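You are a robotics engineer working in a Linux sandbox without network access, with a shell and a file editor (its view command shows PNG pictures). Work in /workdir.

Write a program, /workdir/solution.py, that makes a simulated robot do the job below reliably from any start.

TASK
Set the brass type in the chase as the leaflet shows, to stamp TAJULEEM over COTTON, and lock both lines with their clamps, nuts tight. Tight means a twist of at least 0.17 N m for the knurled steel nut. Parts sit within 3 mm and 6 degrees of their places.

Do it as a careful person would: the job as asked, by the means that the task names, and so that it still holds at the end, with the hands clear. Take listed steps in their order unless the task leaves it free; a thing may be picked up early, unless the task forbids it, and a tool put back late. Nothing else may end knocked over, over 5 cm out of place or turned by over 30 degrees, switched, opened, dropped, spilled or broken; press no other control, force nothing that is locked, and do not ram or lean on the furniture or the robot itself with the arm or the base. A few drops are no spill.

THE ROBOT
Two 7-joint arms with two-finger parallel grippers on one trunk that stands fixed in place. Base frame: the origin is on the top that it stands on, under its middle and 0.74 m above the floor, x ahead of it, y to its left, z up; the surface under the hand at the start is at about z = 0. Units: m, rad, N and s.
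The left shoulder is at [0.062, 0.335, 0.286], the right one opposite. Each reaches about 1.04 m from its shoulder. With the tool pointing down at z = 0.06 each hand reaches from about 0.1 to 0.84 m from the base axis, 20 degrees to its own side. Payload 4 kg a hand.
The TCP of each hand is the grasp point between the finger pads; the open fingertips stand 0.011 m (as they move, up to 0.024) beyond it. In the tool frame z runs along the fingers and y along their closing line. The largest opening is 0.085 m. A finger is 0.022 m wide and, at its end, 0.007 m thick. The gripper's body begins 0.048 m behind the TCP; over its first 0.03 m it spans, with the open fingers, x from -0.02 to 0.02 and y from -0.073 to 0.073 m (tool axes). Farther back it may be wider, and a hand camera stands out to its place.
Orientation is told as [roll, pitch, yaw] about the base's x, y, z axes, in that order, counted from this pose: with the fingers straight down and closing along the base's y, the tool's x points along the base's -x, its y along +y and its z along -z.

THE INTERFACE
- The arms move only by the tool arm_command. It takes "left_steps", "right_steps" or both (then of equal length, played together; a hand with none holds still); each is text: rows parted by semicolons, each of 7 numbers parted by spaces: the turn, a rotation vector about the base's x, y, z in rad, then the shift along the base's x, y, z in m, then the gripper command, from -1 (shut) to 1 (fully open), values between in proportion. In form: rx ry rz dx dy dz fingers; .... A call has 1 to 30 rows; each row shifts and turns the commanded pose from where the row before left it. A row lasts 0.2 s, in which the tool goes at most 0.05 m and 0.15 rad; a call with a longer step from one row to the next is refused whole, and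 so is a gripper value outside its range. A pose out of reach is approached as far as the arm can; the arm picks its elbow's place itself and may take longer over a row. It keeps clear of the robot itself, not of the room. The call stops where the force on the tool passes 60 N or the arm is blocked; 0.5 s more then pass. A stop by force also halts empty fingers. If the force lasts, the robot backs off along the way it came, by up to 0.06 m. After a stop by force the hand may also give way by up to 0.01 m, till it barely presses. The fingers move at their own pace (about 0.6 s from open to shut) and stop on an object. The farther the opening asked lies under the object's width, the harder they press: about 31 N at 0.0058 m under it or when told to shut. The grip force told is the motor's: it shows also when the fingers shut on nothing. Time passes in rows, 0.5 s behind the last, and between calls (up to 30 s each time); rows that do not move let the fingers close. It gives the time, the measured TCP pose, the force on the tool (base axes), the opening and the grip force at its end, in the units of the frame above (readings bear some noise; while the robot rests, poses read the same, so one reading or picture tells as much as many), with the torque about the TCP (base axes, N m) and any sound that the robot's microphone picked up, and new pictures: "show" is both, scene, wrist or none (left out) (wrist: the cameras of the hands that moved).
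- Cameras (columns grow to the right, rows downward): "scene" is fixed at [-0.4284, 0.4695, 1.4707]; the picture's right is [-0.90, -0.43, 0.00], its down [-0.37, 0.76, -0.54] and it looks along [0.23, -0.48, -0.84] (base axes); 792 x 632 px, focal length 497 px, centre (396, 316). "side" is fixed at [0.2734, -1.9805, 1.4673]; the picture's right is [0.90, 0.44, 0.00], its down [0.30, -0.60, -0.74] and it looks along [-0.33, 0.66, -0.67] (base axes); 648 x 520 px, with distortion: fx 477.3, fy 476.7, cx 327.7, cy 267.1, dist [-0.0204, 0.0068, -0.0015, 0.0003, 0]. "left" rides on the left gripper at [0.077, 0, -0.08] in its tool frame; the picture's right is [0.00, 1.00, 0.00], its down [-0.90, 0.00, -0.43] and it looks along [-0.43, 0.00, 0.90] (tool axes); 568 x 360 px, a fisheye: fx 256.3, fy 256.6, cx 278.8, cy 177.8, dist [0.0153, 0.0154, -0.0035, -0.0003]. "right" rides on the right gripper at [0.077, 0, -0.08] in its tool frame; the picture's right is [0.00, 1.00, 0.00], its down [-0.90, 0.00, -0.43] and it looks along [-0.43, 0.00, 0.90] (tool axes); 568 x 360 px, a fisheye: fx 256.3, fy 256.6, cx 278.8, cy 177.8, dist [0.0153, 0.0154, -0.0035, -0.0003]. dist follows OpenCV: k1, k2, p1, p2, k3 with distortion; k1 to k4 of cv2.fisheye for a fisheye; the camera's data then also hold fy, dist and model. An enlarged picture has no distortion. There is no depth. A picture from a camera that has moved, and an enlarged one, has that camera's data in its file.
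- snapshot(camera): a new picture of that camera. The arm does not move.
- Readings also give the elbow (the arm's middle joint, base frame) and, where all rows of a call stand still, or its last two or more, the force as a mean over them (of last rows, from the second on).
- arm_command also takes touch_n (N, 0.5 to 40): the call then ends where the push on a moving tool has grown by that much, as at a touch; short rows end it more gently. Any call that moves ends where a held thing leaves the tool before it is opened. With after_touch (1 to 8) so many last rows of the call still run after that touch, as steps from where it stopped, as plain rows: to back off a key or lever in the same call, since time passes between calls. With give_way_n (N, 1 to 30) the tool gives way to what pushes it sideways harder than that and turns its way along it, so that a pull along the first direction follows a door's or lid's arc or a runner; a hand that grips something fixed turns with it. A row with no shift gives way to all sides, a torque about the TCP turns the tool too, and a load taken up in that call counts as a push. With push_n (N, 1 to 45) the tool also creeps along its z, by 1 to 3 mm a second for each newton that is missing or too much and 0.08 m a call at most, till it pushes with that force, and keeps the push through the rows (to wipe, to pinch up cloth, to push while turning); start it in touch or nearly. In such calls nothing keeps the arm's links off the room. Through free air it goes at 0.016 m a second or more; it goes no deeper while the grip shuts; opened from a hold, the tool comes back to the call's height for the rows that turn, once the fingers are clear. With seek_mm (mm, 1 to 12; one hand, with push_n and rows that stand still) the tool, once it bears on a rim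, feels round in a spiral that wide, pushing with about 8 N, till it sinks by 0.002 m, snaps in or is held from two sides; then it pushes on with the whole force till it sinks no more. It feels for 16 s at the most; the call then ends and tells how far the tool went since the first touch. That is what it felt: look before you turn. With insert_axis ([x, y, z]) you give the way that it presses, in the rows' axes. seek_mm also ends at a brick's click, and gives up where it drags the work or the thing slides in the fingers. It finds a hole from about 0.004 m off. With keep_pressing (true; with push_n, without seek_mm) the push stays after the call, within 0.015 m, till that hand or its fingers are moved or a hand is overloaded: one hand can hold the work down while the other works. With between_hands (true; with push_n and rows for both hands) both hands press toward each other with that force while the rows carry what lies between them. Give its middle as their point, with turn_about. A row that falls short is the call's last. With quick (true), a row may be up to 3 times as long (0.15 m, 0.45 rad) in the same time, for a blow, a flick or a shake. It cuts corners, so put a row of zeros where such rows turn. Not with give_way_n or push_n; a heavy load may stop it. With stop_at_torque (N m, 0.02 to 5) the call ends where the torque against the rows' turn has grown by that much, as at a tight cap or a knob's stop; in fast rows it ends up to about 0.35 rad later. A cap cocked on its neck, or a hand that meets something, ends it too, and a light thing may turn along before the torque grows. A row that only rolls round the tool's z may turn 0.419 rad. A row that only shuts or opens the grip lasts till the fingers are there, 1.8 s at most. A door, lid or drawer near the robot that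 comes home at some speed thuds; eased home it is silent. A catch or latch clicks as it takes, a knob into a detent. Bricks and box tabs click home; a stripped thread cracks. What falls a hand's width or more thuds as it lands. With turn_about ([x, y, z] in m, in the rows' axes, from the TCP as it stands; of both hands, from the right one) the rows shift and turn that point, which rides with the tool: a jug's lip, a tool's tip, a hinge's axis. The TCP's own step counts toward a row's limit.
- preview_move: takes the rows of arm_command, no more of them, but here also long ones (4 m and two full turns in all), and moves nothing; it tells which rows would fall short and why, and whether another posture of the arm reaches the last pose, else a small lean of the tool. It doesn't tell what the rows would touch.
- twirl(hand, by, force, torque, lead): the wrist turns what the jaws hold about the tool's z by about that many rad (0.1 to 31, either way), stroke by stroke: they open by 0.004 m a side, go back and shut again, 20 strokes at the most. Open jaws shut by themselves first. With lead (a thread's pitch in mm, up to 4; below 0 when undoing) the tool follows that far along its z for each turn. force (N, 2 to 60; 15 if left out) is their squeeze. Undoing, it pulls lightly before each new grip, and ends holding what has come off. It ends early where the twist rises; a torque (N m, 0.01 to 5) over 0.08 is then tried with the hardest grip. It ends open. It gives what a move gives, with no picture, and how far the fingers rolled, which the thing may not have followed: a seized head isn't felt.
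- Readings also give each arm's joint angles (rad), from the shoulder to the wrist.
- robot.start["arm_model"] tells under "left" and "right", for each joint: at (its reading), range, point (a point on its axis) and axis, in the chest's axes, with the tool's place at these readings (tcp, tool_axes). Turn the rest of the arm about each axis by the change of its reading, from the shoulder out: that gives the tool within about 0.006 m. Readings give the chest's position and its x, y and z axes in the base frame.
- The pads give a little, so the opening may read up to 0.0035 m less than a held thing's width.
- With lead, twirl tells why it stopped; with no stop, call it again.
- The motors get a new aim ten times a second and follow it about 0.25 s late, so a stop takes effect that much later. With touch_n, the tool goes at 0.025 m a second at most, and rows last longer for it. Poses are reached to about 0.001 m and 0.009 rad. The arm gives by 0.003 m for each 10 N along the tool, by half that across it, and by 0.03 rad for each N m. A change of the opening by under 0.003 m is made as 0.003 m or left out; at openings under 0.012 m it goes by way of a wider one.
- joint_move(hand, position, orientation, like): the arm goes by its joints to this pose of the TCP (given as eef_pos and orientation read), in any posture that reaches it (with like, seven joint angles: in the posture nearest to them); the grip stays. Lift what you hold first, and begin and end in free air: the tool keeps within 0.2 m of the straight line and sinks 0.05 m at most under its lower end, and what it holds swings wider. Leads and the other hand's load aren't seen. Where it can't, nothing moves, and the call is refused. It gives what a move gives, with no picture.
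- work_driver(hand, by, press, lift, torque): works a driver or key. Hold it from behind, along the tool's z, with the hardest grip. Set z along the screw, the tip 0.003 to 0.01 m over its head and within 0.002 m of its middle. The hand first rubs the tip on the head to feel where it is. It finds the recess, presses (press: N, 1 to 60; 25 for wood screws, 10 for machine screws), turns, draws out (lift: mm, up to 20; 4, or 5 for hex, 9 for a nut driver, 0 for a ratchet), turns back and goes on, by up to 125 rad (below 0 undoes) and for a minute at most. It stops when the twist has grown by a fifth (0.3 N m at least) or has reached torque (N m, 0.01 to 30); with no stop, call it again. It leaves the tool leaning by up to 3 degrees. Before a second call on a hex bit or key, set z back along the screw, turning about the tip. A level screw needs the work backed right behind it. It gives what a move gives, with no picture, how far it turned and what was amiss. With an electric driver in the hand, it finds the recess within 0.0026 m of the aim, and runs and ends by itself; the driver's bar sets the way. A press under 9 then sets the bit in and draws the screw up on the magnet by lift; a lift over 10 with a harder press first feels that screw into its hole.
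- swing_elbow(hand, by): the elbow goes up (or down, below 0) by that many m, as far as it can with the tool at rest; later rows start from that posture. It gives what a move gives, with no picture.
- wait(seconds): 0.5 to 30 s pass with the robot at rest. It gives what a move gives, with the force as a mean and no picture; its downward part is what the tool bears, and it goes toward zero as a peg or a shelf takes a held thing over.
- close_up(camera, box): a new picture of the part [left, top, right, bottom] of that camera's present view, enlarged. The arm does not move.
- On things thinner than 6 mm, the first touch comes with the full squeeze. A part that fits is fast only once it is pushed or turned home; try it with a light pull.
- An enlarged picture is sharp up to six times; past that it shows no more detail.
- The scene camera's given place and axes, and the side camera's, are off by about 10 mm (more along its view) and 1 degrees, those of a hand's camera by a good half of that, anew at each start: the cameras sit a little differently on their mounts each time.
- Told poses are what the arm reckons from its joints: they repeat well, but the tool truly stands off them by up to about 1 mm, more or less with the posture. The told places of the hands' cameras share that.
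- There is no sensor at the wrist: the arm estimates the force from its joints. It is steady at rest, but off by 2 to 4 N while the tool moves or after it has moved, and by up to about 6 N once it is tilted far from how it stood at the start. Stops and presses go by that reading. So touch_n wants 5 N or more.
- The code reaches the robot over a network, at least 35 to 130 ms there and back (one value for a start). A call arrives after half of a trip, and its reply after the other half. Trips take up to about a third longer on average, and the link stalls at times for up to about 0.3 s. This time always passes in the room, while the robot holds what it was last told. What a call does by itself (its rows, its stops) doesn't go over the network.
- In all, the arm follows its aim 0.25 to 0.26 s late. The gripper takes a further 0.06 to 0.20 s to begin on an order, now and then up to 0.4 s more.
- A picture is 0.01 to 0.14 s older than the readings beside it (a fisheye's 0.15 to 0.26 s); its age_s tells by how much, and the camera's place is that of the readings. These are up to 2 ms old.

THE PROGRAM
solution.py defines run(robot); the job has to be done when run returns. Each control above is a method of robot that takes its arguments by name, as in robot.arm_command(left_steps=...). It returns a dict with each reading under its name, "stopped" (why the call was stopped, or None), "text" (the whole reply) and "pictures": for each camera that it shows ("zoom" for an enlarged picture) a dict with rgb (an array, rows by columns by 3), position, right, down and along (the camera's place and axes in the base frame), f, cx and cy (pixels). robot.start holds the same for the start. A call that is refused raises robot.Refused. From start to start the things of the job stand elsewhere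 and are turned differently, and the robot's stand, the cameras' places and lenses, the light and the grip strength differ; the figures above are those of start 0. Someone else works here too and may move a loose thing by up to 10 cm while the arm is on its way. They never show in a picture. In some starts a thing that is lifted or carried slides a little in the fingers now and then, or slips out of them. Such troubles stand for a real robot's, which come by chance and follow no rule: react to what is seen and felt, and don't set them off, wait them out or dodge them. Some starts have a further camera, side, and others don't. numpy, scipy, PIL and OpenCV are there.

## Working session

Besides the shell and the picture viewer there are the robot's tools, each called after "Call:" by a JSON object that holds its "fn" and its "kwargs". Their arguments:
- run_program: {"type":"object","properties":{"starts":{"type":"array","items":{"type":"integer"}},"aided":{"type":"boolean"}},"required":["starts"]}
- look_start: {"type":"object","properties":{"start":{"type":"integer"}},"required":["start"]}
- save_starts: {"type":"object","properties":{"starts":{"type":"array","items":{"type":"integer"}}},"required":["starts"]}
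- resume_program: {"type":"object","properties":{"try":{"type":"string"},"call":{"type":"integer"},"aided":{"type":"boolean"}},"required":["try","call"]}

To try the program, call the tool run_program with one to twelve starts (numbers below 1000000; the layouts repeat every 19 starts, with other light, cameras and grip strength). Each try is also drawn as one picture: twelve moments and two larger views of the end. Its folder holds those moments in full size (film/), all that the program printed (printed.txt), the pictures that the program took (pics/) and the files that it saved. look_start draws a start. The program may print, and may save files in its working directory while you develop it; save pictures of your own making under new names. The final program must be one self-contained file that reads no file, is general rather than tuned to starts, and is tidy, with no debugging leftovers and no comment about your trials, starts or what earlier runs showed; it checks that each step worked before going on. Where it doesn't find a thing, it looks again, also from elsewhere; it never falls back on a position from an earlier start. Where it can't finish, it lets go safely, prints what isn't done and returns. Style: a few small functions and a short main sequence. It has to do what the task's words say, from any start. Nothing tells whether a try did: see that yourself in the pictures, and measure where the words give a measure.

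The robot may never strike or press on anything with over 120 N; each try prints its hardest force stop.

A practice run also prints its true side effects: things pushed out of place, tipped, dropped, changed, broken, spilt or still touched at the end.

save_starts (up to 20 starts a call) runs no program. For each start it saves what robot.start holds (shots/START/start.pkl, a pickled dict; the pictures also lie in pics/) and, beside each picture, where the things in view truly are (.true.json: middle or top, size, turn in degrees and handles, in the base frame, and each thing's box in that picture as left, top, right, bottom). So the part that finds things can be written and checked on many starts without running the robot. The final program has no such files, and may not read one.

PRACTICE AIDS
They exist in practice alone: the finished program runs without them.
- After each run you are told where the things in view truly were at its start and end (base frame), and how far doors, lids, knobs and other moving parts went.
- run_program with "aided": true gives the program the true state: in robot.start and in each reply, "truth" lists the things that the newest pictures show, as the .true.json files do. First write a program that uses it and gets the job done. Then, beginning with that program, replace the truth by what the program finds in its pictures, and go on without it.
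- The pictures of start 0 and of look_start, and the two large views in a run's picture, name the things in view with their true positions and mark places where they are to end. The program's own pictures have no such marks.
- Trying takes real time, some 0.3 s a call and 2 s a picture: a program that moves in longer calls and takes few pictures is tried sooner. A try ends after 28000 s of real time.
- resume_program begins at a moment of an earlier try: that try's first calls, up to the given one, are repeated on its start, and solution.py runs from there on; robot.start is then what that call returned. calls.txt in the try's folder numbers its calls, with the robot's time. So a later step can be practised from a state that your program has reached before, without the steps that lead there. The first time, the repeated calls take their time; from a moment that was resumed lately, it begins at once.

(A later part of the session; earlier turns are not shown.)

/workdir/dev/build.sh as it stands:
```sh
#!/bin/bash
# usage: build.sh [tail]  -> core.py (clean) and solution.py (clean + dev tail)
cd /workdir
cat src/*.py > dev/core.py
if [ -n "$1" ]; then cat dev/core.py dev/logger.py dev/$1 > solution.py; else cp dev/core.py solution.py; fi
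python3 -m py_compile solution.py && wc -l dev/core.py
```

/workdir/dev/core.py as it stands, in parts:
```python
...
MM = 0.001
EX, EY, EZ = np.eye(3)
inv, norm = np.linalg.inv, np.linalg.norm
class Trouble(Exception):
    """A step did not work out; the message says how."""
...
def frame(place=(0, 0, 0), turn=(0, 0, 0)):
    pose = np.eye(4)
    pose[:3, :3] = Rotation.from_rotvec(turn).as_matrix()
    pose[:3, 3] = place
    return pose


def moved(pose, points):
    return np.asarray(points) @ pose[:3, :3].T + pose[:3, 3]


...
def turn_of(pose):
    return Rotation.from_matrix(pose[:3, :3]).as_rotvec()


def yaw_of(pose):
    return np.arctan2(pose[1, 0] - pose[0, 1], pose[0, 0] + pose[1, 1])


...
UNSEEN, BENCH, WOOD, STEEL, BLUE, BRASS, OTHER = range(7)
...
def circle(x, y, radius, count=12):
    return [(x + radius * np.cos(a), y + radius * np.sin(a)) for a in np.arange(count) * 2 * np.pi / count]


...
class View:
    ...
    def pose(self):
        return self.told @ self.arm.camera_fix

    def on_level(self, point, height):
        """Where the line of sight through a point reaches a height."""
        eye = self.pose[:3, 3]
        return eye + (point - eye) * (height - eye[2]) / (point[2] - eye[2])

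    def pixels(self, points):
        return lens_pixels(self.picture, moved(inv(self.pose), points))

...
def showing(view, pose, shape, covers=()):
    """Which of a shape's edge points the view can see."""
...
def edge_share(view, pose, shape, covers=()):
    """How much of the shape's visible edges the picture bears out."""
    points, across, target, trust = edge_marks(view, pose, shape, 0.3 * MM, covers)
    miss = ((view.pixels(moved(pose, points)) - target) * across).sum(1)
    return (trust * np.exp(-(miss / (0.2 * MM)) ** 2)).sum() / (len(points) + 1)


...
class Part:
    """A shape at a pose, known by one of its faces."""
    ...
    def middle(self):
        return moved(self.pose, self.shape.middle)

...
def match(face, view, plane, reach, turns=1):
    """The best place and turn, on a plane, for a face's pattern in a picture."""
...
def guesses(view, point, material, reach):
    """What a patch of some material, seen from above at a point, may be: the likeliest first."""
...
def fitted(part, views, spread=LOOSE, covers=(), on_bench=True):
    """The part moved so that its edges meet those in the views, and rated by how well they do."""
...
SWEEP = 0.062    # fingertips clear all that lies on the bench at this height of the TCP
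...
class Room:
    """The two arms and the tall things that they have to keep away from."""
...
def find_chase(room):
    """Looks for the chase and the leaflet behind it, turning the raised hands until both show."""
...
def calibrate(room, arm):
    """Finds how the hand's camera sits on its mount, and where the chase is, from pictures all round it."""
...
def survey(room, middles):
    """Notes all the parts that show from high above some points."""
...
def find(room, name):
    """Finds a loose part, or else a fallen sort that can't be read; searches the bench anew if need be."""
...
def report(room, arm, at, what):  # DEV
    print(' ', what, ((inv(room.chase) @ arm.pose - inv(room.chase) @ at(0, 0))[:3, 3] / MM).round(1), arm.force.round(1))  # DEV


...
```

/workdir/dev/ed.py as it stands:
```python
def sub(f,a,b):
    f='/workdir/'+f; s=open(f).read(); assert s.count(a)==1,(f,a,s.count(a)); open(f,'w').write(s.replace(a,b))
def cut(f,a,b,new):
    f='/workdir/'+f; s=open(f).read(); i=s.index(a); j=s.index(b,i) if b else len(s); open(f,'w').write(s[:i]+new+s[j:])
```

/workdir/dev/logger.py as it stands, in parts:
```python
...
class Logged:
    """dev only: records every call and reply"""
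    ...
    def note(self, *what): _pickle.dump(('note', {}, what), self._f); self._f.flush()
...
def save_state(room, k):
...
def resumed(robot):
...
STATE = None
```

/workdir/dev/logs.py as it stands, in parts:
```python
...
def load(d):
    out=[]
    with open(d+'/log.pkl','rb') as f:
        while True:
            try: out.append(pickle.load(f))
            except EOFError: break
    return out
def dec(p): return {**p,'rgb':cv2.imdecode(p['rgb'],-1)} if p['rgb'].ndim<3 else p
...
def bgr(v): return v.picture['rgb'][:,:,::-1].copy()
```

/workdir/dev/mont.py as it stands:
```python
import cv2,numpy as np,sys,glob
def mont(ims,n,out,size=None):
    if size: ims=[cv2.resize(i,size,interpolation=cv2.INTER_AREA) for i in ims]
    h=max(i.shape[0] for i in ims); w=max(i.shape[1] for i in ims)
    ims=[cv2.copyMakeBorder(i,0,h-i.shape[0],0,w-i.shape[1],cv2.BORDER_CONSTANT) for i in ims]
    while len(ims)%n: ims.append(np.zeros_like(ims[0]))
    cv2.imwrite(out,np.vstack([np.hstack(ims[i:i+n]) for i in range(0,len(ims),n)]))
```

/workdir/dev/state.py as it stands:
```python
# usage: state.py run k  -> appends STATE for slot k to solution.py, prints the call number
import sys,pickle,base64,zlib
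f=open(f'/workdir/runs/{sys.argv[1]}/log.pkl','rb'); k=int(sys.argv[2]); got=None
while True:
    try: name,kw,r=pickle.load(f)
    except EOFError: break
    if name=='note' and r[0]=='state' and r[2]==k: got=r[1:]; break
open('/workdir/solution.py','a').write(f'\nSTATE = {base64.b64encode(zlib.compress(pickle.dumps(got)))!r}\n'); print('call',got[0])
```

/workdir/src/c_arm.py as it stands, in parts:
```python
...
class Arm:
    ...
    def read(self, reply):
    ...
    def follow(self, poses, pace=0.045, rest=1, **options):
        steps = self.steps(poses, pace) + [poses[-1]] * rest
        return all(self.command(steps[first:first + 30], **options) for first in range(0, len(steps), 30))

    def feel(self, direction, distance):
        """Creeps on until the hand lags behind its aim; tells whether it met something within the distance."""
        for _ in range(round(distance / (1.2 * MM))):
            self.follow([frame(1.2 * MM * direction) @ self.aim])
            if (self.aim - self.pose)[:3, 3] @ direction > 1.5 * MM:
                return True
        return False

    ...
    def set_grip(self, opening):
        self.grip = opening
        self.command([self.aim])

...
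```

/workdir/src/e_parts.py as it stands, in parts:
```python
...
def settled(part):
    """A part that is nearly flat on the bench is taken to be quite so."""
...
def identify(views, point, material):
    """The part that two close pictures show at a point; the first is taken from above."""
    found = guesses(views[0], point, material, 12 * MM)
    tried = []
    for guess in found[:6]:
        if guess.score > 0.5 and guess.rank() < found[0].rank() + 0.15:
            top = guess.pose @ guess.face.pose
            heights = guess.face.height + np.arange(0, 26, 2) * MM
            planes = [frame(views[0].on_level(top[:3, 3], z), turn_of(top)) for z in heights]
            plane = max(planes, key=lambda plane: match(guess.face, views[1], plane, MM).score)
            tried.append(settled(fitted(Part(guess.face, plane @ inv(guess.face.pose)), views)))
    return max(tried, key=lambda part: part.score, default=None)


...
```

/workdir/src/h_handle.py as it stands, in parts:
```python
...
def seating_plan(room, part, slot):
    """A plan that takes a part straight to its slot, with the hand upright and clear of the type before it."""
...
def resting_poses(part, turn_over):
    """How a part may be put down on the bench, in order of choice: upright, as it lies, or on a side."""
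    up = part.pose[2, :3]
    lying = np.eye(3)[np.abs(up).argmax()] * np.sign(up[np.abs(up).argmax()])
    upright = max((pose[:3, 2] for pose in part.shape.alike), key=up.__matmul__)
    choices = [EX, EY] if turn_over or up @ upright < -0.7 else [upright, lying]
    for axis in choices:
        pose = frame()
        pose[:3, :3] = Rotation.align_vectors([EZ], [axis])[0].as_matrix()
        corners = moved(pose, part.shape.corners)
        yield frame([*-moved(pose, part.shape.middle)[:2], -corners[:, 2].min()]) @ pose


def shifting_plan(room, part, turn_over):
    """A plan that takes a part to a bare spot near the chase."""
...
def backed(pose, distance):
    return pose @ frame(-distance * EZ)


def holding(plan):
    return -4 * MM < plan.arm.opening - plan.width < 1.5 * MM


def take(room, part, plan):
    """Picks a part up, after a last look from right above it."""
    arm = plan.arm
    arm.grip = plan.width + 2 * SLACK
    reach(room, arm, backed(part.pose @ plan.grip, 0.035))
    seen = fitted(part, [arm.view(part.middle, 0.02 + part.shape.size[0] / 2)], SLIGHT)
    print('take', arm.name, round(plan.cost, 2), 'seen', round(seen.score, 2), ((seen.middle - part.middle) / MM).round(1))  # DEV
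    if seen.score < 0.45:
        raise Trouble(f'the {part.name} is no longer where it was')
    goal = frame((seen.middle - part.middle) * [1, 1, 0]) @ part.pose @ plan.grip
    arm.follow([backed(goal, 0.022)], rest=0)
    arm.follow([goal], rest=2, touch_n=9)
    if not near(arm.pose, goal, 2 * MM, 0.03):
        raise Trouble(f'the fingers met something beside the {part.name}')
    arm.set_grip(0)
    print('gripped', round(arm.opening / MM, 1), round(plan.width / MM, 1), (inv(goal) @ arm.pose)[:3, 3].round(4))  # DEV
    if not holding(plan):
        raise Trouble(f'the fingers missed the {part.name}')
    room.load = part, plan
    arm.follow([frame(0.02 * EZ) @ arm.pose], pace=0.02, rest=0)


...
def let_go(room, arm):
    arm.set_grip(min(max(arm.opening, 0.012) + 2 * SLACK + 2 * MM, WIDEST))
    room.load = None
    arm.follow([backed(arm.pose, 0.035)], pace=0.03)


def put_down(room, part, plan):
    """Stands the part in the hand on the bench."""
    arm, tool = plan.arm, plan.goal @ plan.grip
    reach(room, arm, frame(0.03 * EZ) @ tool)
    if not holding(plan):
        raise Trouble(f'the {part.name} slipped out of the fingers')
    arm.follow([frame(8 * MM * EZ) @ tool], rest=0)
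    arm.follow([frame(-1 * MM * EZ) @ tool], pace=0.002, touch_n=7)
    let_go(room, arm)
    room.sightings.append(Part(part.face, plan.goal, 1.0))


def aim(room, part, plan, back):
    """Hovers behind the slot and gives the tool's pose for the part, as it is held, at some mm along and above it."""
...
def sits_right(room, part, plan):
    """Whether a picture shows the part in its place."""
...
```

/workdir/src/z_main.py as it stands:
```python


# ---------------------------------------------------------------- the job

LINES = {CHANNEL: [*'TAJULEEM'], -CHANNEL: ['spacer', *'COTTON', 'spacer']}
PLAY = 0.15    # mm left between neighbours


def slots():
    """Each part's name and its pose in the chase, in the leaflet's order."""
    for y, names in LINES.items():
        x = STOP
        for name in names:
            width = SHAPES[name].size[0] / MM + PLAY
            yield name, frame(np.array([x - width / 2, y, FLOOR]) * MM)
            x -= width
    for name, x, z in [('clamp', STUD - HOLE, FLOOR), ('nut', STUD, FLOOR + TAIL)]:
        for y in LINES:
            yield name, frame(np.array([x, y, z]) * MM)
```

```bash
cd /workdir/dev && python3 - <<'E'
from ed import *
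f='src/h_handle.py'
sub(f,"""    arm.follow([frame(8 * MM * EZ) @ tool], rest=0)
    arm.follow([frame(-1 * MM * EZ) @ tool], pace=0.002, touch_n=7)
""","""    arm.follow([frame(2 * MM * EZ) @ tool], touch_n=7)
    arm.feel(-EZ, 8 * MM)
""")
sub(f,"""    if not holding(plan):
        raise Trouble(f'the {part.name} slipped out of the fingers')
    arm.follow([frame(2 * MM""","""    check_hold(part, plan)
    arm.follow([frame(2 * MM""")
sub(f,"""    if not holding(plan):
        raise Trouble(f'the {part.name} slipped out of the fingers')
    view =""","""    check_hold(part, plan)
    view =""")
sub(f,"def take(room","""def check_hold(part, plan):
    if not holding(plan):
        raise Trouble(f'the {part.name} slipped out of the fingers')


def take(room""")
sub(f,"""    arm.set_grip(0)
    print(""","""    arm.set_grip(0)
    room.load = part, plan
    print(""")
sub(f,"""    room.load = part, plan
    arm.follow([frame(0.02""","""    arm.follow([frame(0.02""")
s=open('/workdir/src/z_main.py').read()
s+='''

def empty_hand(room):
    """After a mishap: puts back what is still in the fingers, and draws the hand up."""
    if room.load:
        part, plan = room.load
        try:
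            check_hold(part, plan)
            put_down(room, part, plan._replace(goal=part.pose))
        except Trouble:
            let_go(room, plan.arm)
    for arm in room.arms:
        if arm.pose[2, 3] < SWEEP:
            arm.follow([backed(arm.pose, 0.035)], pace=0.03)


def shift(room, part, turn_over):
    plan = shifting_plan(room, part, turn_over)
    print('shift', turn_over, plan and plan.goal[:3, 3].round(3))  # DEV
    if plan is None:
        raise Trouble(f'there is no way to take hold of the {part.name}')
    take(room, part, plan)
    put_down(room, part, plan)


def set_part(room, name, slot):
    """Brings one part to its slot, by way of a bare spot if the hand can't do it in one go."""
    seat = {'clamp': seat_clamp, 'nut': seat_nut}.get(name, seat_type)
    room.doubt, unread = 0.0, 0
    for _ in range(ATTEMPTS):
        part = find(room, name)
        try:
            plan = part.name == name and seating_plan(room, part, slot)
            if not plan:
                shift(room, part, turn_over=part.name == 'block' and unread % 2)
                unread += part.name == 'block'
                continue
            take(room, part, plan)
            seat(room, part, plan)
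            if not sits_right(room, part, plan):
                raise Trouble(f'the {name} does not sit right')
            room.locked.append((part.shape, slot))
            return
        except Trouble as trouble:
            print('Trying again:', trouble)
            empty_hand(room)
            survey(room, [part.middle])
            room.doubt += 0.15
    raise Trouble(f'the {name} could not be set')
'''
s=s.replace("PLAY = 0.15 ","ATTEMPTS = 12\nPLAY = 0.15 ")
open('/workdir/src/z_main.py','w').write(s)
E
cd .. && cat > dev/try1.py <<'E'


def seat_nut(room, part, plan):
    at = aim(room, part, plan, back=0)
    room.robot.note('at', at(0, 0), plan.arm.aim); save_state(room, 100)
    print('AT', plan.arm.name, at(0, 0).round(5).tolist(), 'call', room.robot.n)
    raise SystemExit


def run(robot):
    t0 = _time.process_time()
    if STATE: room, first = resumed(robot)
    else:
        room, first = Room(Logged(robot)), 0
        find_chase(room)
        for arm in room.arms: calibrate(room, arm)
    for k, (name, slot) in list(enumerate(slots()))[first:]:
        print('==', k, name, 'call', room.robot.n, 'cpu', round(_time.process_time() - t0)); save_state(room, k)
        try: set_part(room, name, slot)
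        except SystemExit: return
E
bash dev/build.sh try1.py && python3 dev/state.py 012_start2 9
```

```text
1295 dev/core.py
call 287
```

Call:
{"fn": "resume_program", "kwargs": {"try": "012_start2", "call": 287}}

```text
start 2: the program crashed; ended at 924 s after 370 calls; force stops 0; side effects: none; picture: runs/013_start2/film.png
truly, at the start (base frame, m): brass t letter middle [0.207, -0.195, 0.012], turned -105.0 degrees; brass a letter middle [0.234, -0.091, 0.012], turned -72.0 degrees; brass j letter middle [0.266, 0.024, 0.012], turned -152.0 degrees; brass u letter middle [0.442, -0.275, 0.012], turned 156.0 degrees; brass l letter middle [0.173, 0.164, 0.012], turned 35.0 degrees; brass e letter middle [0.454, 0.011, 0.012], turned 76.0 degrees; brass e letter middle [0.196, 0.046, 0.012], turned 165.0 degrees; brass m letter middle [0.254, 0.218, 0.012], turned 4.0 degrees; blue wedge clamp middle [0.13, 0.244, 0.01], turned -16.0 degrees; blank spacer middle [0.44, 0.185, 0.01], turned -45.0 degrees; brass c letter middle [0.402, 0.503, 0.012], turned -153.0 degrees; brass o letter middle [0.316, -0.195, 0.02], turned 49.0 degrees; brass t letter middle [0.365, 0.385, 0.02], turned 34.0 degrees; brass t letter middle [0.341, -0.145, 0.022], turned 95.0 degrees; brass o letter middle [0.209, 0.004, 0.012], turned 148.0 degrees; brass n letter middle [0.444, -0.044, 0.012], turned 72.0 degrees
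truly, at the end (base frame, m): brass t letter middle [0.381, 0.001, 0.02], turned -90.0 degrees; brass a letter middle [0.381, 0.016, 0.02], turned -90.0 degrees; brass j letter middle [0.381, 0.03, 0.02], turned -90.0 degrees; brass u letter middle [0.381, 0.043, 0.02], turned -90.0 degrees; brass l letter middle [0.381, 0.057, 0.02], turned -90.0 degrees; brass e letter middle [0.381, 0.07, 0.02], turned -90.0 degrees; brass e letter middle [0.381, 0.083, 0.02], turned -90.0 degrees; brass m letter middle [0.381, 0.1, 0.02], turned -90.0 degrees; blue wedge clamp middle [0.381, 0.139, 0.018], turned -90.0 degrees; blank spacer middle [0.329, -0.001, 0.018], turned 90.0 degrees; brass c letter middle [0.329, 0.012, 0.02], turned -90.0 degrees; brass o letter middle [0.329, 0.074, 0.02], turned 90.0 degrees; brass t letter middle [0.329, 0.058, 0.02], turned -90.0 degrees; brass t letter middle [0.329, 0.044, 0.02], turned -90.0 degrees; brass o letter middle [0.329, 0.028, 0.02], turned 90.0 degrees; brass n letter middle [0.329, 0.09, 0.02], turned 90.0 degrees
('N', np.float64(0.92))
shift False [ 0.262 -0.008  0.001]
take left 1.5 seen 0.9 [-0.  -0.2  0.9]
gripped 16.0 15.8 [ 0.0003 -0.0001  0.0001]
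examined N [ 0.262 -0.008  0.012] 1.0 -> ('N', np.float64(0.93))
take left 0.79 seen 0.91 [ 0.1 -0.6  0.3]
gripped 20.9 20.8 [ 0.0007 -0.0001  0.0002]
aim 0.81 [-0.3  0.4  0.9] [-0.1  0.6 -0.1] chase 0.62 [0.3 0.1 0.6] [-0.01 -0.04  0.02]
  down [-4.9 -0.5  1.1] [-0.6  0.1 -0.8]
  floor [-4.8 -0.4  1. ] [-1.9  1.3  7.7]
  slid [-0.4 -0.6  2. ] [-0.2  6.9  0.1]
  rest [-0.3 -0.4  1.2] [0.  5.3 1.6]
sits 0.89 [ 0.3 -0.   0.7] [-0.3  0.1 -0. ]
== 15 spacer call 492 cpu 20
examined spacer [0.228 0.174 0.014] 0.95 -> ('spacer', np.float64(0.92))
take right 1.78 seen 0.87 [ 0.1 -1.4 -0.5]
gripped 20.9 20.8 [-0.0002  0.0002 -0.0001]
aim 0.75 [ 0.  -0.2 -0.8] [ 0.  -0.6 -0. ] chase 0.54 [ 1.4 -0.1  0.5] [-0.05 -0.09 -0.2 ]
  down [-4.2 -0.1  2.1] [-0.7  0.8  0.4]
  floor [-4.9  0.1 -0.4] [-2.4  0.1  5.4]
  slid [-0.1 -0.1  0.6] [-1.2  5.  -1.4]
  rest [-0.1 -0.1  0.5] [-1.3  4.8  0. ]
sits 0.85 [ 0.3 -0.   0. ] [ 0.5  0.9 -0.2]
== 16 clamp call 525 cpu 23
examined clamp [ 0.171 -0.276  0.014] 0.87 -> ('clamp', np.float64(0.71))
shift False [ 0.242 -0.008  0.001]
take left 1.67 seen 0.56 [-0.6  0.7 -0.3]
gripped 20.9 20.8 [-0.0006  0.0001 -0.0004]
examined clamp [ 0.242 -0.008  0.011] 1.0 -> ('clamp', np.float64(0.74))
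shift False [0.157 0.001 0.029]
take left 3.23 seen 0.66 [ 0.  -0.4 -0.4]
gripped 20.9 20.8 [-0.0002 -0.0008 -0.0002]
examined clamp [ 0.152 -0.008  0.029] 1.0 -> None
examined clamp [0.132 0.242 0.014] 0.85 -> ('clamp', np.float64(0.82))
take right 1.77 seen 0.83 [-0.2 -0.2  0. ]
gripped 20.9 20.8 [-0.0003 -0.0003  0.0002]
aim 0.81 [ 0.6 -0.3  0.5] [ 0.1  0.2 -0.2] chase 0.61 [ 1.  -0.7 -0.3] [ 0.02 -0.04 -0.22]
  down [-0.2  0.1  2. ] [-0.1  1.8 -1.4]
  floor [-0.4  0.2  1.6] [-0.1  1.3  2.2]
sits 0.68 [-0.1  0.1  1. ] [0.2 0.4 0.2]
== 17 clamp call 602 cpu 32
Traceback (most recent call last):
  File "solution.py", line 1365, in run
    try: set_part(room, name, slot)
         ~~~~~~~~^^^^^^^^^^^^^^^^^^
  File "solution.py", line 1277, in set_part
    part = find(room, name)
  File "solution.py", line 976, in find
    raise Missing(f'no {name} was found')
<run_path>.Missing: no clamp was found
```

```bash
cd /workdir && cat >> dev/logs.py <<'E'
def resumed_views(d,first=0,last=10**9):
    """views of a run with state notes, numbered by call; arms get their calibration"""
    L=load(d); st=[r for n,k,r in L if n=='note' and r[0]=='state'][0]; s=st[3]['start']
    s['pictures']={c:{**p,'rgb':np.zeros(p['rgb'],np.uint8)} for c,p in s['pictures'].items()}
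    room=Room(types.SimpleNamespace(start=s)); room.middle,room.leaflet,room.chase=st[3]['room']
    arms={a.name:a for a in room.arms}
    for a,v in zip(room.arms,st[3]['arms']): a.__dict__.update(v)
    n=st[1]-[i for i,x in enumerate(x for x in L[1:] if x[0]!='note' or x[2] is st) if x[2] is st][0]; V={}
    for name,kw,r in L[1:]:
        if name=='note': continue
        n+=1
        if not isinstance(r,dict): continue
        if 'left_eef_pos' in r:
            for a in arms.values(): a.read(r)
        if name in('close_up','snapshot') and first<=n<=last: V[n]=View(arms[kw['camera']],dec(list(r['pictures'].values())[0])); V[n].truth=r.get('truth')
    return room,V
def sheet(V,cols=4,size=(320,320),out='/workdir/m1.png'):
    ims=[]
    for n,v in V.items():
        im=cv2.resize(bgr(v) if hasattr(v,'picture') else v,size,interpolation=cv2.INTER_AREA); cv2.putText(im,str(n),(4,18),0,.6,(0,255,255),2); ims.append(im)
    mont(ims,cols,out)
def overlay(v,shape,pose,im=None,col=(0,0,255)):
    im=bgr(v) if im is None else im
    for p in v.pixels(moved(pose,shape.points[showing(v,pose,shape)])): cv2.circle(im,tuple(np.int32(np.round(p))),2,col,-1)
    return im
E
python3 - <<'E'
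import sys; sys.path.insert(0,'/workdir/dev')
from logs import *
room,V=resumed_views('runs/013_start2',525,602); print(list(V))
sheet({n:v for n,v in V.items() if v.picture['rgb'].shape[:2]!=(360,568)},5,(256,256))
E
```

```text
[525, 529, 530, 532, 534, 535, 538, 550, 551, 553, 555, 556, 558, 575, 576, 578, 582, 583, 585, 587, 593, 594, 601, 602]
```

View /workdir/m1.png

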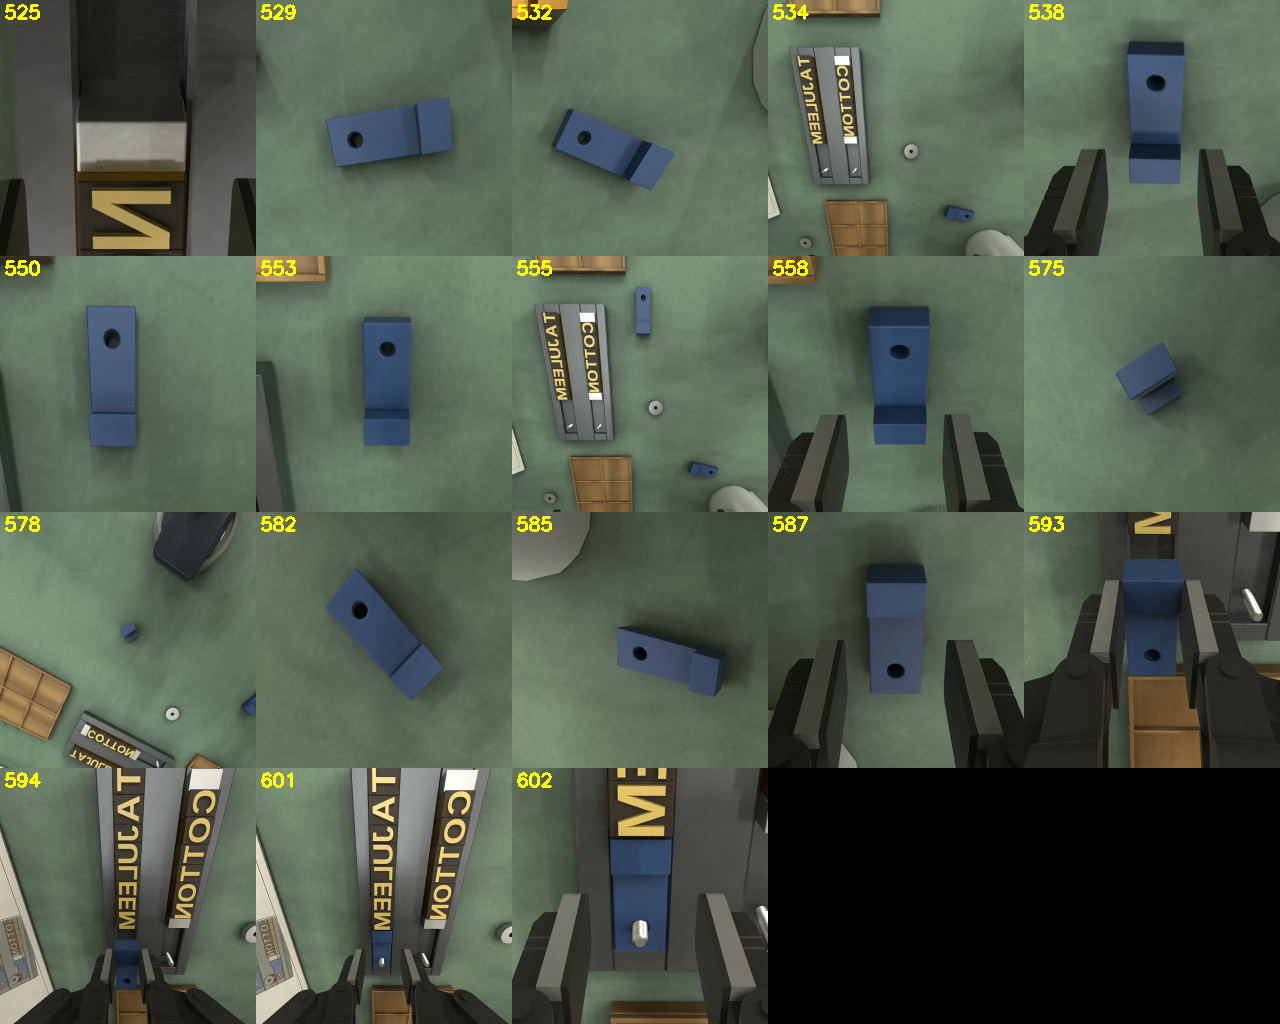

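```bash
cd /workdir && cat > dev/t24.py <<'E'
import sys; sys.path.insert(0,'/workdir/dev')
from logs import *
room,V=resumed_views('runs/013_start2',525,602)
ims={}
for a,b,p in [(529,532,[.171,-.276,.014]),(550,553,[.242,-.008,.011]),(582,585,[.132,.242,.014])]:
    views=[V[a],V[b]]; found=guesses(views[0],np.array(p),BLUE,12*MM)
    for guess in found[:6]:
        top = guess.pose @ guess.face.pose
        heights = guess.face.height + np.arange(0, 26, 2) * MM
        planes = [frame(views[0].on_level(top[:3, 3], z), turn_of(top)) for z in heights]
        k=np.argmax([match(guess.face, views[1], plane, MM).score for plane in planes])
        f=fitted(Part(guess.face, planes[k] @ inv(guess.face.pose)), views)
        f0=fitted(Part(guess.face, planes[0] @ inv(guess.face.pose)), views)
        print(a,guess.shape.faces.index(guess.face),round(guess.score,2),'k',k,'fit',round(f.score,2),f.pose[2,:3].round(2),round(np.degrees(yaw_of(f.pose))),f.middle.round(3),[round(edge_share(v,f.pose,f.shape),2) for v in views],'k0',round(f0.score,2),[round(edge_share(v,f0.pose,f.shape),2) for v in views])
        if a!=582 and guess.shape.faces.index(guess.face)<4: ims[f'{a} {guess.shape.faces.index(guess.face)}']=overlay(views[1],f.shape,f.pose)
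sheet(ims)
E
python3 dev/t24.py
```

```text
529 0 0.84 k 5 fit 0.71 [ 0.16 -0.03  0.99] 159 [ 0.172 -0.274  0.018] [np.float64(0.61), np.float64(0.23)] k0 0.86 [np.float64(0.85), np.float64(0.5)]
529 1 0.84 k 5 fit 0.69 [-0.08  0.05  1.  ] -22 [ 0.172 -0.274  0.019] [np.float64(0.48), np.float64(0.4)] k0 0.65 [np.float64(0.57), np.float64(0.38)]
529 2 0.84 k 1 fit 0.7 [ 0.15 -0.   -0.99] -20 [ 0.171 -0.273  0.009] [np.float64(0.59), np.float64(0.31)] k0 0.7 [np.float64(0.61), np.float64(0.36)]
529 3 0.84 k 1 fit 0.7 [-0.08 -0.02 -1.  ] 124 [ 0.172 -0.274  0.01 ] [np.float64(0.47), np.float64(0.39)] k0 0.7 [np.float64(0.48), np.float64(0.42)]
529 4 0.66 k 1 fit 0.45 [-0.08  1.   -0.02] 169 [ 0.173 -0.269  0.012] [np.float64(0.22), np.float64(0.25)] k0 0.45 [np.float64(0.24), np.float64(0.25)]
529 5 0.65 k 1 fit 0.44 [-0.06 -1.   -0.06] 149 [ 0.17  -0.278  0.012] [np.float64(0.22), np.float64(0.19)] k0 0.45 [np.float64(0.25), np.float64(0.18)]
550 0 0.9 k 4 fit 0.67 [-0.09  0.01  1.  ] -90 [ 0.251 -0.01   0.017] [np.float64(0.47), np.float64(0.37)] k0 0.66 [np.float64(0.61), np.float64(0.26)]
550 1 0.9 k 4 fit 0.7 [ 0.13 -0.03  0.99] 90 [ 0.251 -0.01   0.016] [np.float64(0.65), np.float64(0.28)] k0 0.84 [np.float64(0.79), np.float64(0.37)]
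550 2 0.86 k 0 fit 0.74 [-0.08 -0.01 -1.  ] 71 [ 0.251 -0.01   0.01 ] [np.float64(0.63), np.float64(0.35)] k0 0.74 [np.float64(0.63), np.float64(0.35)]
550 3 0.86 k 0 fit 0.71 [ 0.2   0.01 -0.98] -97 [ 0.251 -0.009  0.009] [np.float64(0.59), np.float64(0.4)] k0 0.71 [np.float64(0.59), np.float64(0.4)]
550 4 0.65 k 0 fit 0.42 [-0.02  1.    0.03] -80 [ 0.246 -0.011  0.01 ] [np.float64(0.2), np.float64(0.18)] k0 0.42 [np.float64(0.2), np.float64(0.18)]
550 5 0.64 k 0 fit 0.42 [-0.06 -1.   -0.05] 77 [ 0.246 -0.009  0.01 ] [np.float64(0.21), np.float64(0.18)] k0 0.42 [np.float64(0.21), np.float64(0.18)]
582 0 0.85 k 1 fit 0.82 [-0.  0.  1.] -16 [0.131 0.244 0.011] [np.float64(0.8), np.float64(0.56)] k0 0.82 [np.float64(0.8), np.float64(0.57)]
582 1 0.85 k 1 fit 0.61 [-0.03 -0.    1.  ] 164 [0.132 0.244 0.012] [np.float64(0.38), np.float64(0.21)] k0 0.64 [np.float64(0.5), np.float64(0.27)]
582 2 0.84 k 0 fit 0.68 [-0.07  0.04 -1.  ] -140 [0.132 0.244 0.01 ] [np.float64(0.55), np.float64(0.21)] k0 0.68 [np.float64(0.55), np.float64(0.21)]
582 3 0.84 k 0 fit 0.67 [-0.07 -0.04 -1.  ] -74 [0.131 0.244 0.009] [np.float64(0.56), np.float64(0.27)] k0 0.67 [np.float64(0.56), np.float64(0.27)]
582 5 0.66 k 0 fit 0.43 [ 0.03 -1.   -0.03] -31 [0.133 0.248 0.009] [np.float64(0.24), np.float64(0.16)] k0 0.43 [np.float64(0.24), np.float64(0.16)]
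582 4 0.65 k 0 fit 0.43 [-0.03  1.   -0.03] 177 [0.132 0.249 0.01 ] [np.float64(0.21), np.float64(0.19)] k0 0.43 [np.float64(0.21), np.float64(0.19)]
```

View /workdir/m1.png

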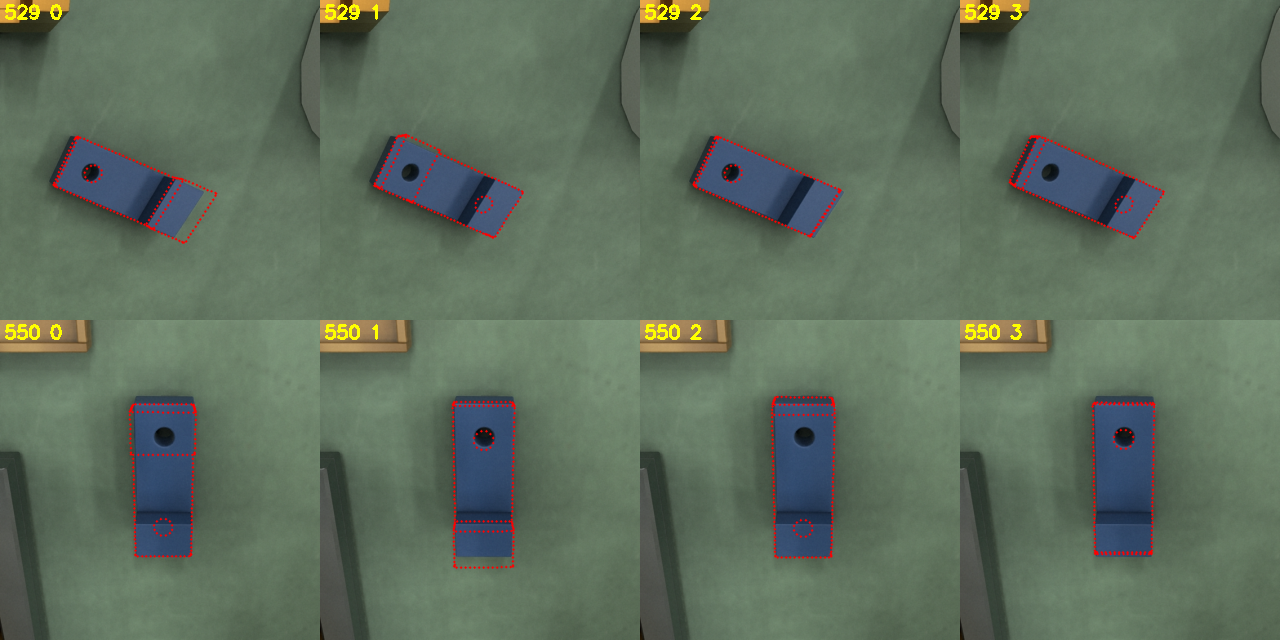

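```bash
cd /workdir/dev && python3 - <<'E'
from ed import *
f='src/e_parts.py'
sub(f,"""            plane = max(planes, key=lambda plane: match(guess.face, views[1], plane, MM).score)
            tried.append(settled(fitted(Part(guess.face, plane @ inv(guess.face.pose)), views)))
""","""            best = np.argmax([match(guess.face, views[1], plane, MM).score for plane in planes])
            for k in {best} if material == BRASS else {best, 0, 4}:
                tried.append(settled(fitted(Part(guess.face, planes[k] @ inv(guess.face.pose)), views)))
""")
sub(f,"np.arange(0, 26, 2) * MM","np.arange(1, 26, 2) * MM")
f='src/h_handle.py'
sub(f,"""    for axis in choices:
""","""    for axis in (axis for axis in choices if np.abs(axis) @ part.shape.size < 0.03):
""")
E
cd .. && bash dev/build.sh try1.py && python3 dev/state.py 013_start2 16
```

```text
1296 dev/core.py
call 525
```

Call:
{"fn": "resume_program", "kwargs": {"try": "013_start2", "call": 525}}

```text
start 2: the program ran to its end; ended at 880 s after 135 calls; force stops 0; side effects: type nut0 is still touched; picture: runs/014_start2/film.png
truly, at the start (base frame, m): brass t letter middle [0.207, -0.195, 0.012], turned -105.0 degrees; brass a letter middle [0.234, -0.091, 0.012], turned -72.0 degrees; brass j letter middle [0.266, 0.024, 0.012], turned -152.0 degrees; brass u letter middle [0.442, -0.275, 0.012], turned 156.0 degrees; brass l letter middle [0.173, 0.164, 0.012], turned 35.0 degrees; brass e letter middle [0.454, 0.011, 0.012], turned 76.0 degrees; brass e letter middle [0.196, 0.046, 0.012], turned 165.0 degrees; brass m letter middle [0.254, 0.218, 0.012], turned 4.0 degrees; blue wedge clamp middle [0.13, 0.244, 0.01], turned -16.0 degrees; blank spacer middle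 [0.44, 0.185, 0.01], turned -45.0 degrees; brass c letter middle [0.402, 0.503, 0.012], turned -153.0 degrees; brass o letter middle [0.316, -0.195, 0.02], turned 49.0 degrees; brass t letter middle [0.365, 0.385, 0.02], turned 34.0 degrees; brass t letter middle [0.341, -0.145, 0.022], turned 95.0 degrees; brass o letter middle [0.209, 0.004, 0.012], turned 148.0 degrees; brass n letter middle [0.444, -0.044, 0.012], turned 72.0 degrees
truly, at the end (base frame, m): brass t letter middle [0.381, 0.001, 0.02], turned -90.0 degrees; brass a letter middle [0.381, 0.016, 0.02], turned -90.0 degrees; brass j letter middle [0.381, 0.03, 0.02], turned -90.0 degrees; brass u letter middle [0.381, 0.043, 0.02], turned -90.0 degrees; brass l letter middle [0.381, 0.057, 0.02], turned -90.0 degrees; brass e letter middle [0.381, 0.07, 0.02], turned -90.0 degrees; brass e letter middle [0.381, 0.083, 0.02], turned -90.0 degrees; brass m letter middle [0.381, 0.1, 0.02], turned -90.0 degrees; blue wedge clamp middle [0.329, 0.139, 0.018], turned -90.0 degrees; blank spacer middle [0.329, -0.001, 0.018], turned 90.0 degrees; brass c letter middle [0.329, 0.012, 0.02], turned -90.0 degrees; brass o letter middle [0.329, 0.074, 0.02], turned 90.0 degrees; brass t letter middle [0.329, 0.058, 0.02], turned -90.0 degrees; brass t letter middle [0.329, 0.044, 0.02], turned -90.0 degrees; brass o letter middle [0.329, 0.028, 0.02], turned 90.0 degrees; brass n letter middle [0.329, 0.09, 0.02], turned 90.0 degrees
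== 16 clamp call 525 cpu 0
examined clamp [ 0.171 -0.276  0.014] 0.87 -> ('clamp', np.float64(0.85))
shift False [ 0.242 -0.008  0.001]
take left 1.6 seen 0.82 [-0.6  0.3  0.5]
gripped 20.9 20.8 [0.0003 0.0001 0.0006]
examined clamp [ 0.242 -0.008  0.011] 1.0 -> ('clamp', np.float64(0.84))
take left 1.62 seen 0.82 [-0.2 -0.2  0.1]
gripped 21.2 20.8 [-0.0003  0.0002 -0.0002]
aim 0.81 [-0.9 -0.2  0.2] [ 0.1  0.2 -0.2] chase 0.73 [ 0.7 -0.1  0.4] [0.02 0.01 0.02]
  down [0.3 0.2 1. ] [ 0.  -0.3  0.1]
  floor [0.3 0.1 1. ] [-0.4 -0.2  6.4]
sits 0.75 [-0.1  0.3  1.2] [0.3 0.7 0.1]
== 17 clamp call 572 cpu 6
examined clamp [0.132 0.242 0.014] 0.85 -> ('clamp', np.float64(0.82))
take right 1.82 seen 0.84 [-0.4 -0.6  0.2]
gripped 21.2 20.8 [ 0.0002  0.0007 -0.0001]
aim 0.75 [-0.2  0.1 -0.5] [ 0.  -0.2 -0.6] chase 0.52 [ 1.  -0.3 -0. ] [ 0.    0.05 -0.16]
  down [-0.2  0.3  2.4] [ 0.8 -0.3 -1.7]
  floor [-0.4  0.3  0.5] [-0.1 -1.4  2.3]
sits 0.62 [-0.   0.2  0.7] [ 0.6  3.4 -0.9]
== 18 nut call 598 cpu 8
examined nut [0.451 0.309 0.009] 0.96 -> ('nut', np.float64(0.81))
shift False [ 0.262 -0.008  0.001]
take left 1.76 seen 0.88 [ 0.3 -0.2 -0.1]
gripped 23.2 22.7 [ 0.0005 -0.0002  0.0002]
examined nut [ 0.262 -0.008  0.006] 1.0 -> ('nut', np.float64(0.8))
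shift False [ 0.212 -0.008  0.001]
take left 2.17 seen 0.82 [ 0.1  0.5 -0.3]
gripped 22.9 23.8 [-0.0001 -0.0001 -0.0006]
examined nut [ 0.212 -0.008  0.006] 1.0 -> ('nut', np.float64(0.8))
take left 0.49 seen 0.81 [ 0.2  0.5 -0.1]
gripped 23.2 23.8 [ 0.0001 -0.0001 -0.0002]
aim 0.71 [ 0.3 -0.1 -0.4] [ 0.  -0.5  0. ] chase 0.65 [0.4 0.2 0.2] [0.   0.03 0.09]
AT left [[-0.49583, -0.86841, -0.00273, 0.38138], [-0.86841, 0.49584, -0.00075, 0.15535], [0.002, 0.002, -1.0, 0.04531], [0.0, 0.0, 0.0, 1.0]] call 660
```

```bash
cd /workdir && cat > dev/exp2.py <<'E'


def run(robot):
    room, _ = resumed(robot); robot = room.robot; arm = room.arms[0]
    tool = np.array([[-0.49583, -0.86841, -0.00273, 0.38138], [-0.86841, 0.49584, -0.00075, 0.15535], [0.002, 0.002, -1.0, 0.04531], [0.0, 0.0, 0.0, 1.0]])
    tool = frame(tool[:3, 3], turn_of(tool))
    at = lambda x, z: frame(MM * (x * room.chase[:3, 0] + z * EZ)) @ tool
    def pic(): arm.view(moved(tool, [0, 0, 0.02]), 0.035)
    def say(r): print([l for l in r['text'].split('\n') if not l.startswith(('right', 'chest', 'left_', 'left j'))], r['left_grip_width'], r['left_wrist_torque']); arm.read(r); report(room, arm, at, 'pos')
    pic(); arm.follow([at(0, 13)]); report(room, arm, at, 'above'); pic()
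    print(arm.feel(-EZ, 8 * MM)); report(room, arm, at, 'felt'); pic()
    say(robot.twirl(hand='left', by=6.3, lead=1)); pic()
    for k in range(4):
        say(robot.twirl(hand='left', by=20, lead=1, torque=0.3)); pic()
E
bash dev/build.sh exp2.py && python3 dev/state.py 014_start2 100
```

```text
1296 dev/core.py
call 660
```

Call:
{"fn": "resume_program", "kwargs": {"try": "014_start2", "call": 660}}

```text
start 2: the program ran to its end; ended at 1165 s after 21 calls; force stops 0; side effects: none; picture: runs/015_start2/film.png
truly, at the start (base frame, m): brass t letter middle [0.207, -0.195, 0.012], turned -105.0 degrees; brass a letter middle [0.234, -0.091, 0.012], turned -72.0 degrees; brass j letter middle [0.266, 0.024, 0.012], turned -152.0 degrees; brass u letter middle [0.442, -0.275, 0.012], turned 156.0 degrees; brass l letter middle [0.173, 0.164, 0.012], turned 35.0 degrees; brass e letter middle [0.454, 0.011, 0.012], turned 76.0 degrees; brass e letter middle [0.196, 0.046, 0.012], turned 165.0 degrees; brass m letter middle [0.254, 0.218, 0.012], turned 4.0 degrees; blue wedge clamp middle [0.13, 0.244, 0.01], turned -16.0 degrees; blank spacer middle [0.44, 0.185, 0.01], turned -45.0 degrees; brass c letter middle [0.402, 0.503, 0.012], turned -153.0 degrees; brass o letter middle [0.316, -0.195, 0.02], turned 49.0 degrees; brass t letter middle [0.365, 0.385, 0.02], turned 34.0 degrees; brass t letter middle [0.341, -0.145, 0.022], turned 95.0 degrees; brass o letter middle [0.209, 0.004, 0.012], turned 148.0 degrees; brass n letter middle [0.444, -0.044, 0.012], turned 72.0 degrees
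truly, at the end (base frame, m): brass j letter middle [0.381, 0.03, 0.02], turned -90.0 degrees; brass u letter middle [0.381, 0.043, 0.02], turned -90.0 degrees; brass l letter middle [0.381, 0.057, 0.02], turned -90.0 degrees; brass e letter middle [0.381, 0.07, 0.02], turned -90.0 degrees; brass e letter middle [0.381, 0.083, 0.02], turned -90.0 degrees; brass m letter middle [0.381, 0.1, 0.02], turned -90.0 degrees; blue wedge clamp middle [0.329, 0.139, 0.018], turned -91.0 degrees; blank spacer middle [0.329, 0.104, 0.018], turned -90.0 degrees; blue wedge clamp middle [0.381, 0.138, 0.018], turned -90.0 degrees; knurled steel nut middle [0.381, 0.155, 0.024], turned 17.0 degrees; knurled steel nut middle [0.229, 0.124, 0.005], turned 84.0 degrees; steel chase middle [0.355, 0.081, 0.015], turned -90.0 degrees; type leaflet middle [0.592, 0.037, 0.133], turned -89.0 degrees
  above [ 0.3 -0.2 12.6] [-1.2  1.2  2.5]
True
  felt [ 0.5 -0.3  6.9] [-2.4  1.8  7.4]
['t: 919.4', 'fingers rolled: 6.301', 'strokes: 4'] 0.0353 [-0.16, 0.02, -0.06]
  pos [0.5 0.1 5.4] [0.2 0.1 1.2]
['t: 980.1', 'fingers rolled: 14.835', 'strokes: 6'] 0.0353 [-0.15, -0.25, 0.12]
  pos [-0.3 -0.1  1.9] [-1.   0.5  0.6]
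['t: 1050.3', 'fingers rolled: 15.708', 'strokes: 6'] 0.0353 [0.24, -0.11, 0.06]
  pos [-0.3 -0.6 -1. ] [-0.9 -1.2  1.1]
['t: 1103.1', 'fingers rolled: 4.433', 'strokes: 5', 'stopped: the twist at the wrist rose to the torque asked for'] 0.0353 [0.06, 0.08, 0.1]
  pos [-0.1  0.7 -1.1] [0.5 0.1 0.9]
['t: 1164.8', 'fingers rolled: 11.013', 'strokes: 7'] 0.0353 [0.07, 0.01, 0.13]
  pos [-0.8 -0.7  0.7] [-0.5  0.  -0.7]
```

```bash
cd /workdir && python3 - <<'E'
import sys; sys.path.insert(0,'/workdir/dev')
from logs import *
L=load('runs/015_start2')
sheet({n:dec(r['pictures']['zoom'])['rgb'][:,:,::-1].copy() for n,(name,k,r) in enumerate(L) if name=='close_up'},4,(320,320))
for name,k,r in L:
    if name=='twirl': print(k,{a:b for a,b in r.items() if not a.startswith(('right','chest','text','left_j','left_elb'))})
E
ls runs/015_start2; cat runs/015_start2/*.txt | tail -30 | cut -c1-200
```

```text
{'hand': 'left', 'by': 6.3, 'lead': 1} {'stopped': None, 't': 919.4, 'left_eef_pos': [0.3815, 0.1549, 0.0507], 'left_orientation': [0.009, 0.007, 1.03], 'left_contact_force': [0.2, 0.1, 1.2], 'left_mean force': [0.08, 0.11, 1.13], 'left_wrist_torque': [-0.16, 0.02, -0.06], 'left_grip_width': 0.0353, 'left_grip_force': 0.1, 'fingers rolled': 6.301, 'strokes': 4, 'pictures': {}}
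{'hand': 'left', 'by': 20, 'lead': 1, 'torque': 0.3} {'stopped': None, 't': 980.1, 'left_eef_pos': [0.3813, 0.1556, 0.0472], 'left_orientation': [-0.002, 0.005, -1.241], 'left_contact_force': [-1.0, 0.5, 0.6], 'left_mean force': [-1.2, 0.41, 0.59], 'left_wrist_torque': [-0.15, -0.25, 0.12], 'left_grip_width': 0.0353, 'left_grip_force': 0.0, 'fingers rolled': 14.835, 'strokes': 6, 'pictures': {}}
{'hand': 'left', 'by': 20, 'lead': 1, 'torque': 0.3} {'stopped': None, 't': 1050.3, 'left_eef_pos': [0.3808, 0.1556, 0.0443], 'left_orientation': [0.012, 0.002, -1.246], 'left_contact_force': [-0.9, -1.2, 1.1], 'left_mean force': [-0.91, -1.2, 1.05], 'left_wrist_torque': [0.24, -0.11, 0.06], 'left_grip_width': 0.0353, 'left_grip_force': 0.1, 'fingers rolled': 15.708, 'strokes': 6, 'pictures': {}}
{'hand': 'left', 'by': 20, 'lead': 1, 'torque': 0.3} {'stopped': 'the twist at the wrist rose to the torque asked for', 't': 1103.1, 'left_eef_pos': [0.3821, 0.1555, 0.0442], 'left_orientation': [0.002, 0.003, -2.842], 'left_contact_force': [0.5, 0.1, 0.9], 'left_mean force': [0.57, 0.05, 1.01], 'left_wrist_torque': [0.06, 0.08, 0.1], 'left_grip_width': 0.0353, 'left_grip_force': 0.0, 'fingers rolled': 4.433, 'strokes': 5, 'pictures': {}}
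{'hand': 'left', 'by': 20, 'lead': 1, 'torque': 0.3} {'stopped': None, 't': 1164.8, 'left_eef_pos': [0.3807, 0.1561, 0.046], 'left_orientation': [0.005, -0.004, -1.309], 'left_contact_force': [-0.5, 0.0, -0.7], 'left_mean force': [-0.56, -0.06, -0.74], 'left_wrist_torque': [0.07, 0.01, 0.13], 'left_grip_width': 0.0353, 'left_grip_force': 0.1, 'fingers rolled': 11.013, 'strokes': 7, 'pictures': {}}
calls.txt
film
film.png
log.pkl
pics
printed.txt
solution.py
665 883.2 s arm_command
666 884.1 s arm_command
667 885.1 s arm_command
668 886.1 s arm_command
669 887.1 s arm_command
670 888.1 s arm_command
671 888.1 s close_up
672 919.4 s twirl
673 919.5 s close_up
674 980.1 s twirl
675 980.2 s close_up
676 1050.3 s twirl
677 1050.4 s close_up
678 1103.1 s twirl
679 1103.2 s close_up
680 1164.8 s twirl
681 1164.8 s close_up
  above [ 0.3 -0.2 12.6] [-1.2  1.2  2.5]
True
  felt [ 0.5 -0.3  6.9] [-2.4  1.8  7.4]
['t: 919.4', 'fingers rolled: 6.301', 'strokes: 4'] 0.0353 [-0.16, 0.02, -0.06]
  pos [0.5 0.1 5.4] [0.2 0.1 1.2]
['t: 980.1', 'fingers rolled: 14.835', 'strokes: 6'] 0.0353 [-0.15, -0.25, 0.12]
  pos [-0.3 -0.1  1.9] [-1.   0.5  0.6]
['t: 1050.3', 'fingers rolled: 15.708', 'strokes: 6'] 0.0353 [0.24, -0.11, 0.06]
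  pos [-0.3 -0.6 -1. ] [-0.9 -1.2  1.1]
['t: 1103.1', 'fingers rolled: 4.433', 'strokes: 5', 'stopped: the twist at the wrist rose to the torque asked for'] 0.0353 [0.06, 0.08, 0.1]
  pos [-0.1  0.7 -1.1] [0.5 0.1 0.9]
['t: 1164.8', 'fingers rolled: 11.013', 'strokes: 7'] 0.0353 [0.07, 0.01, 0.13]
  pos [-0.8 -0.7  0.7] [-0.5  0.  -0.7]
```

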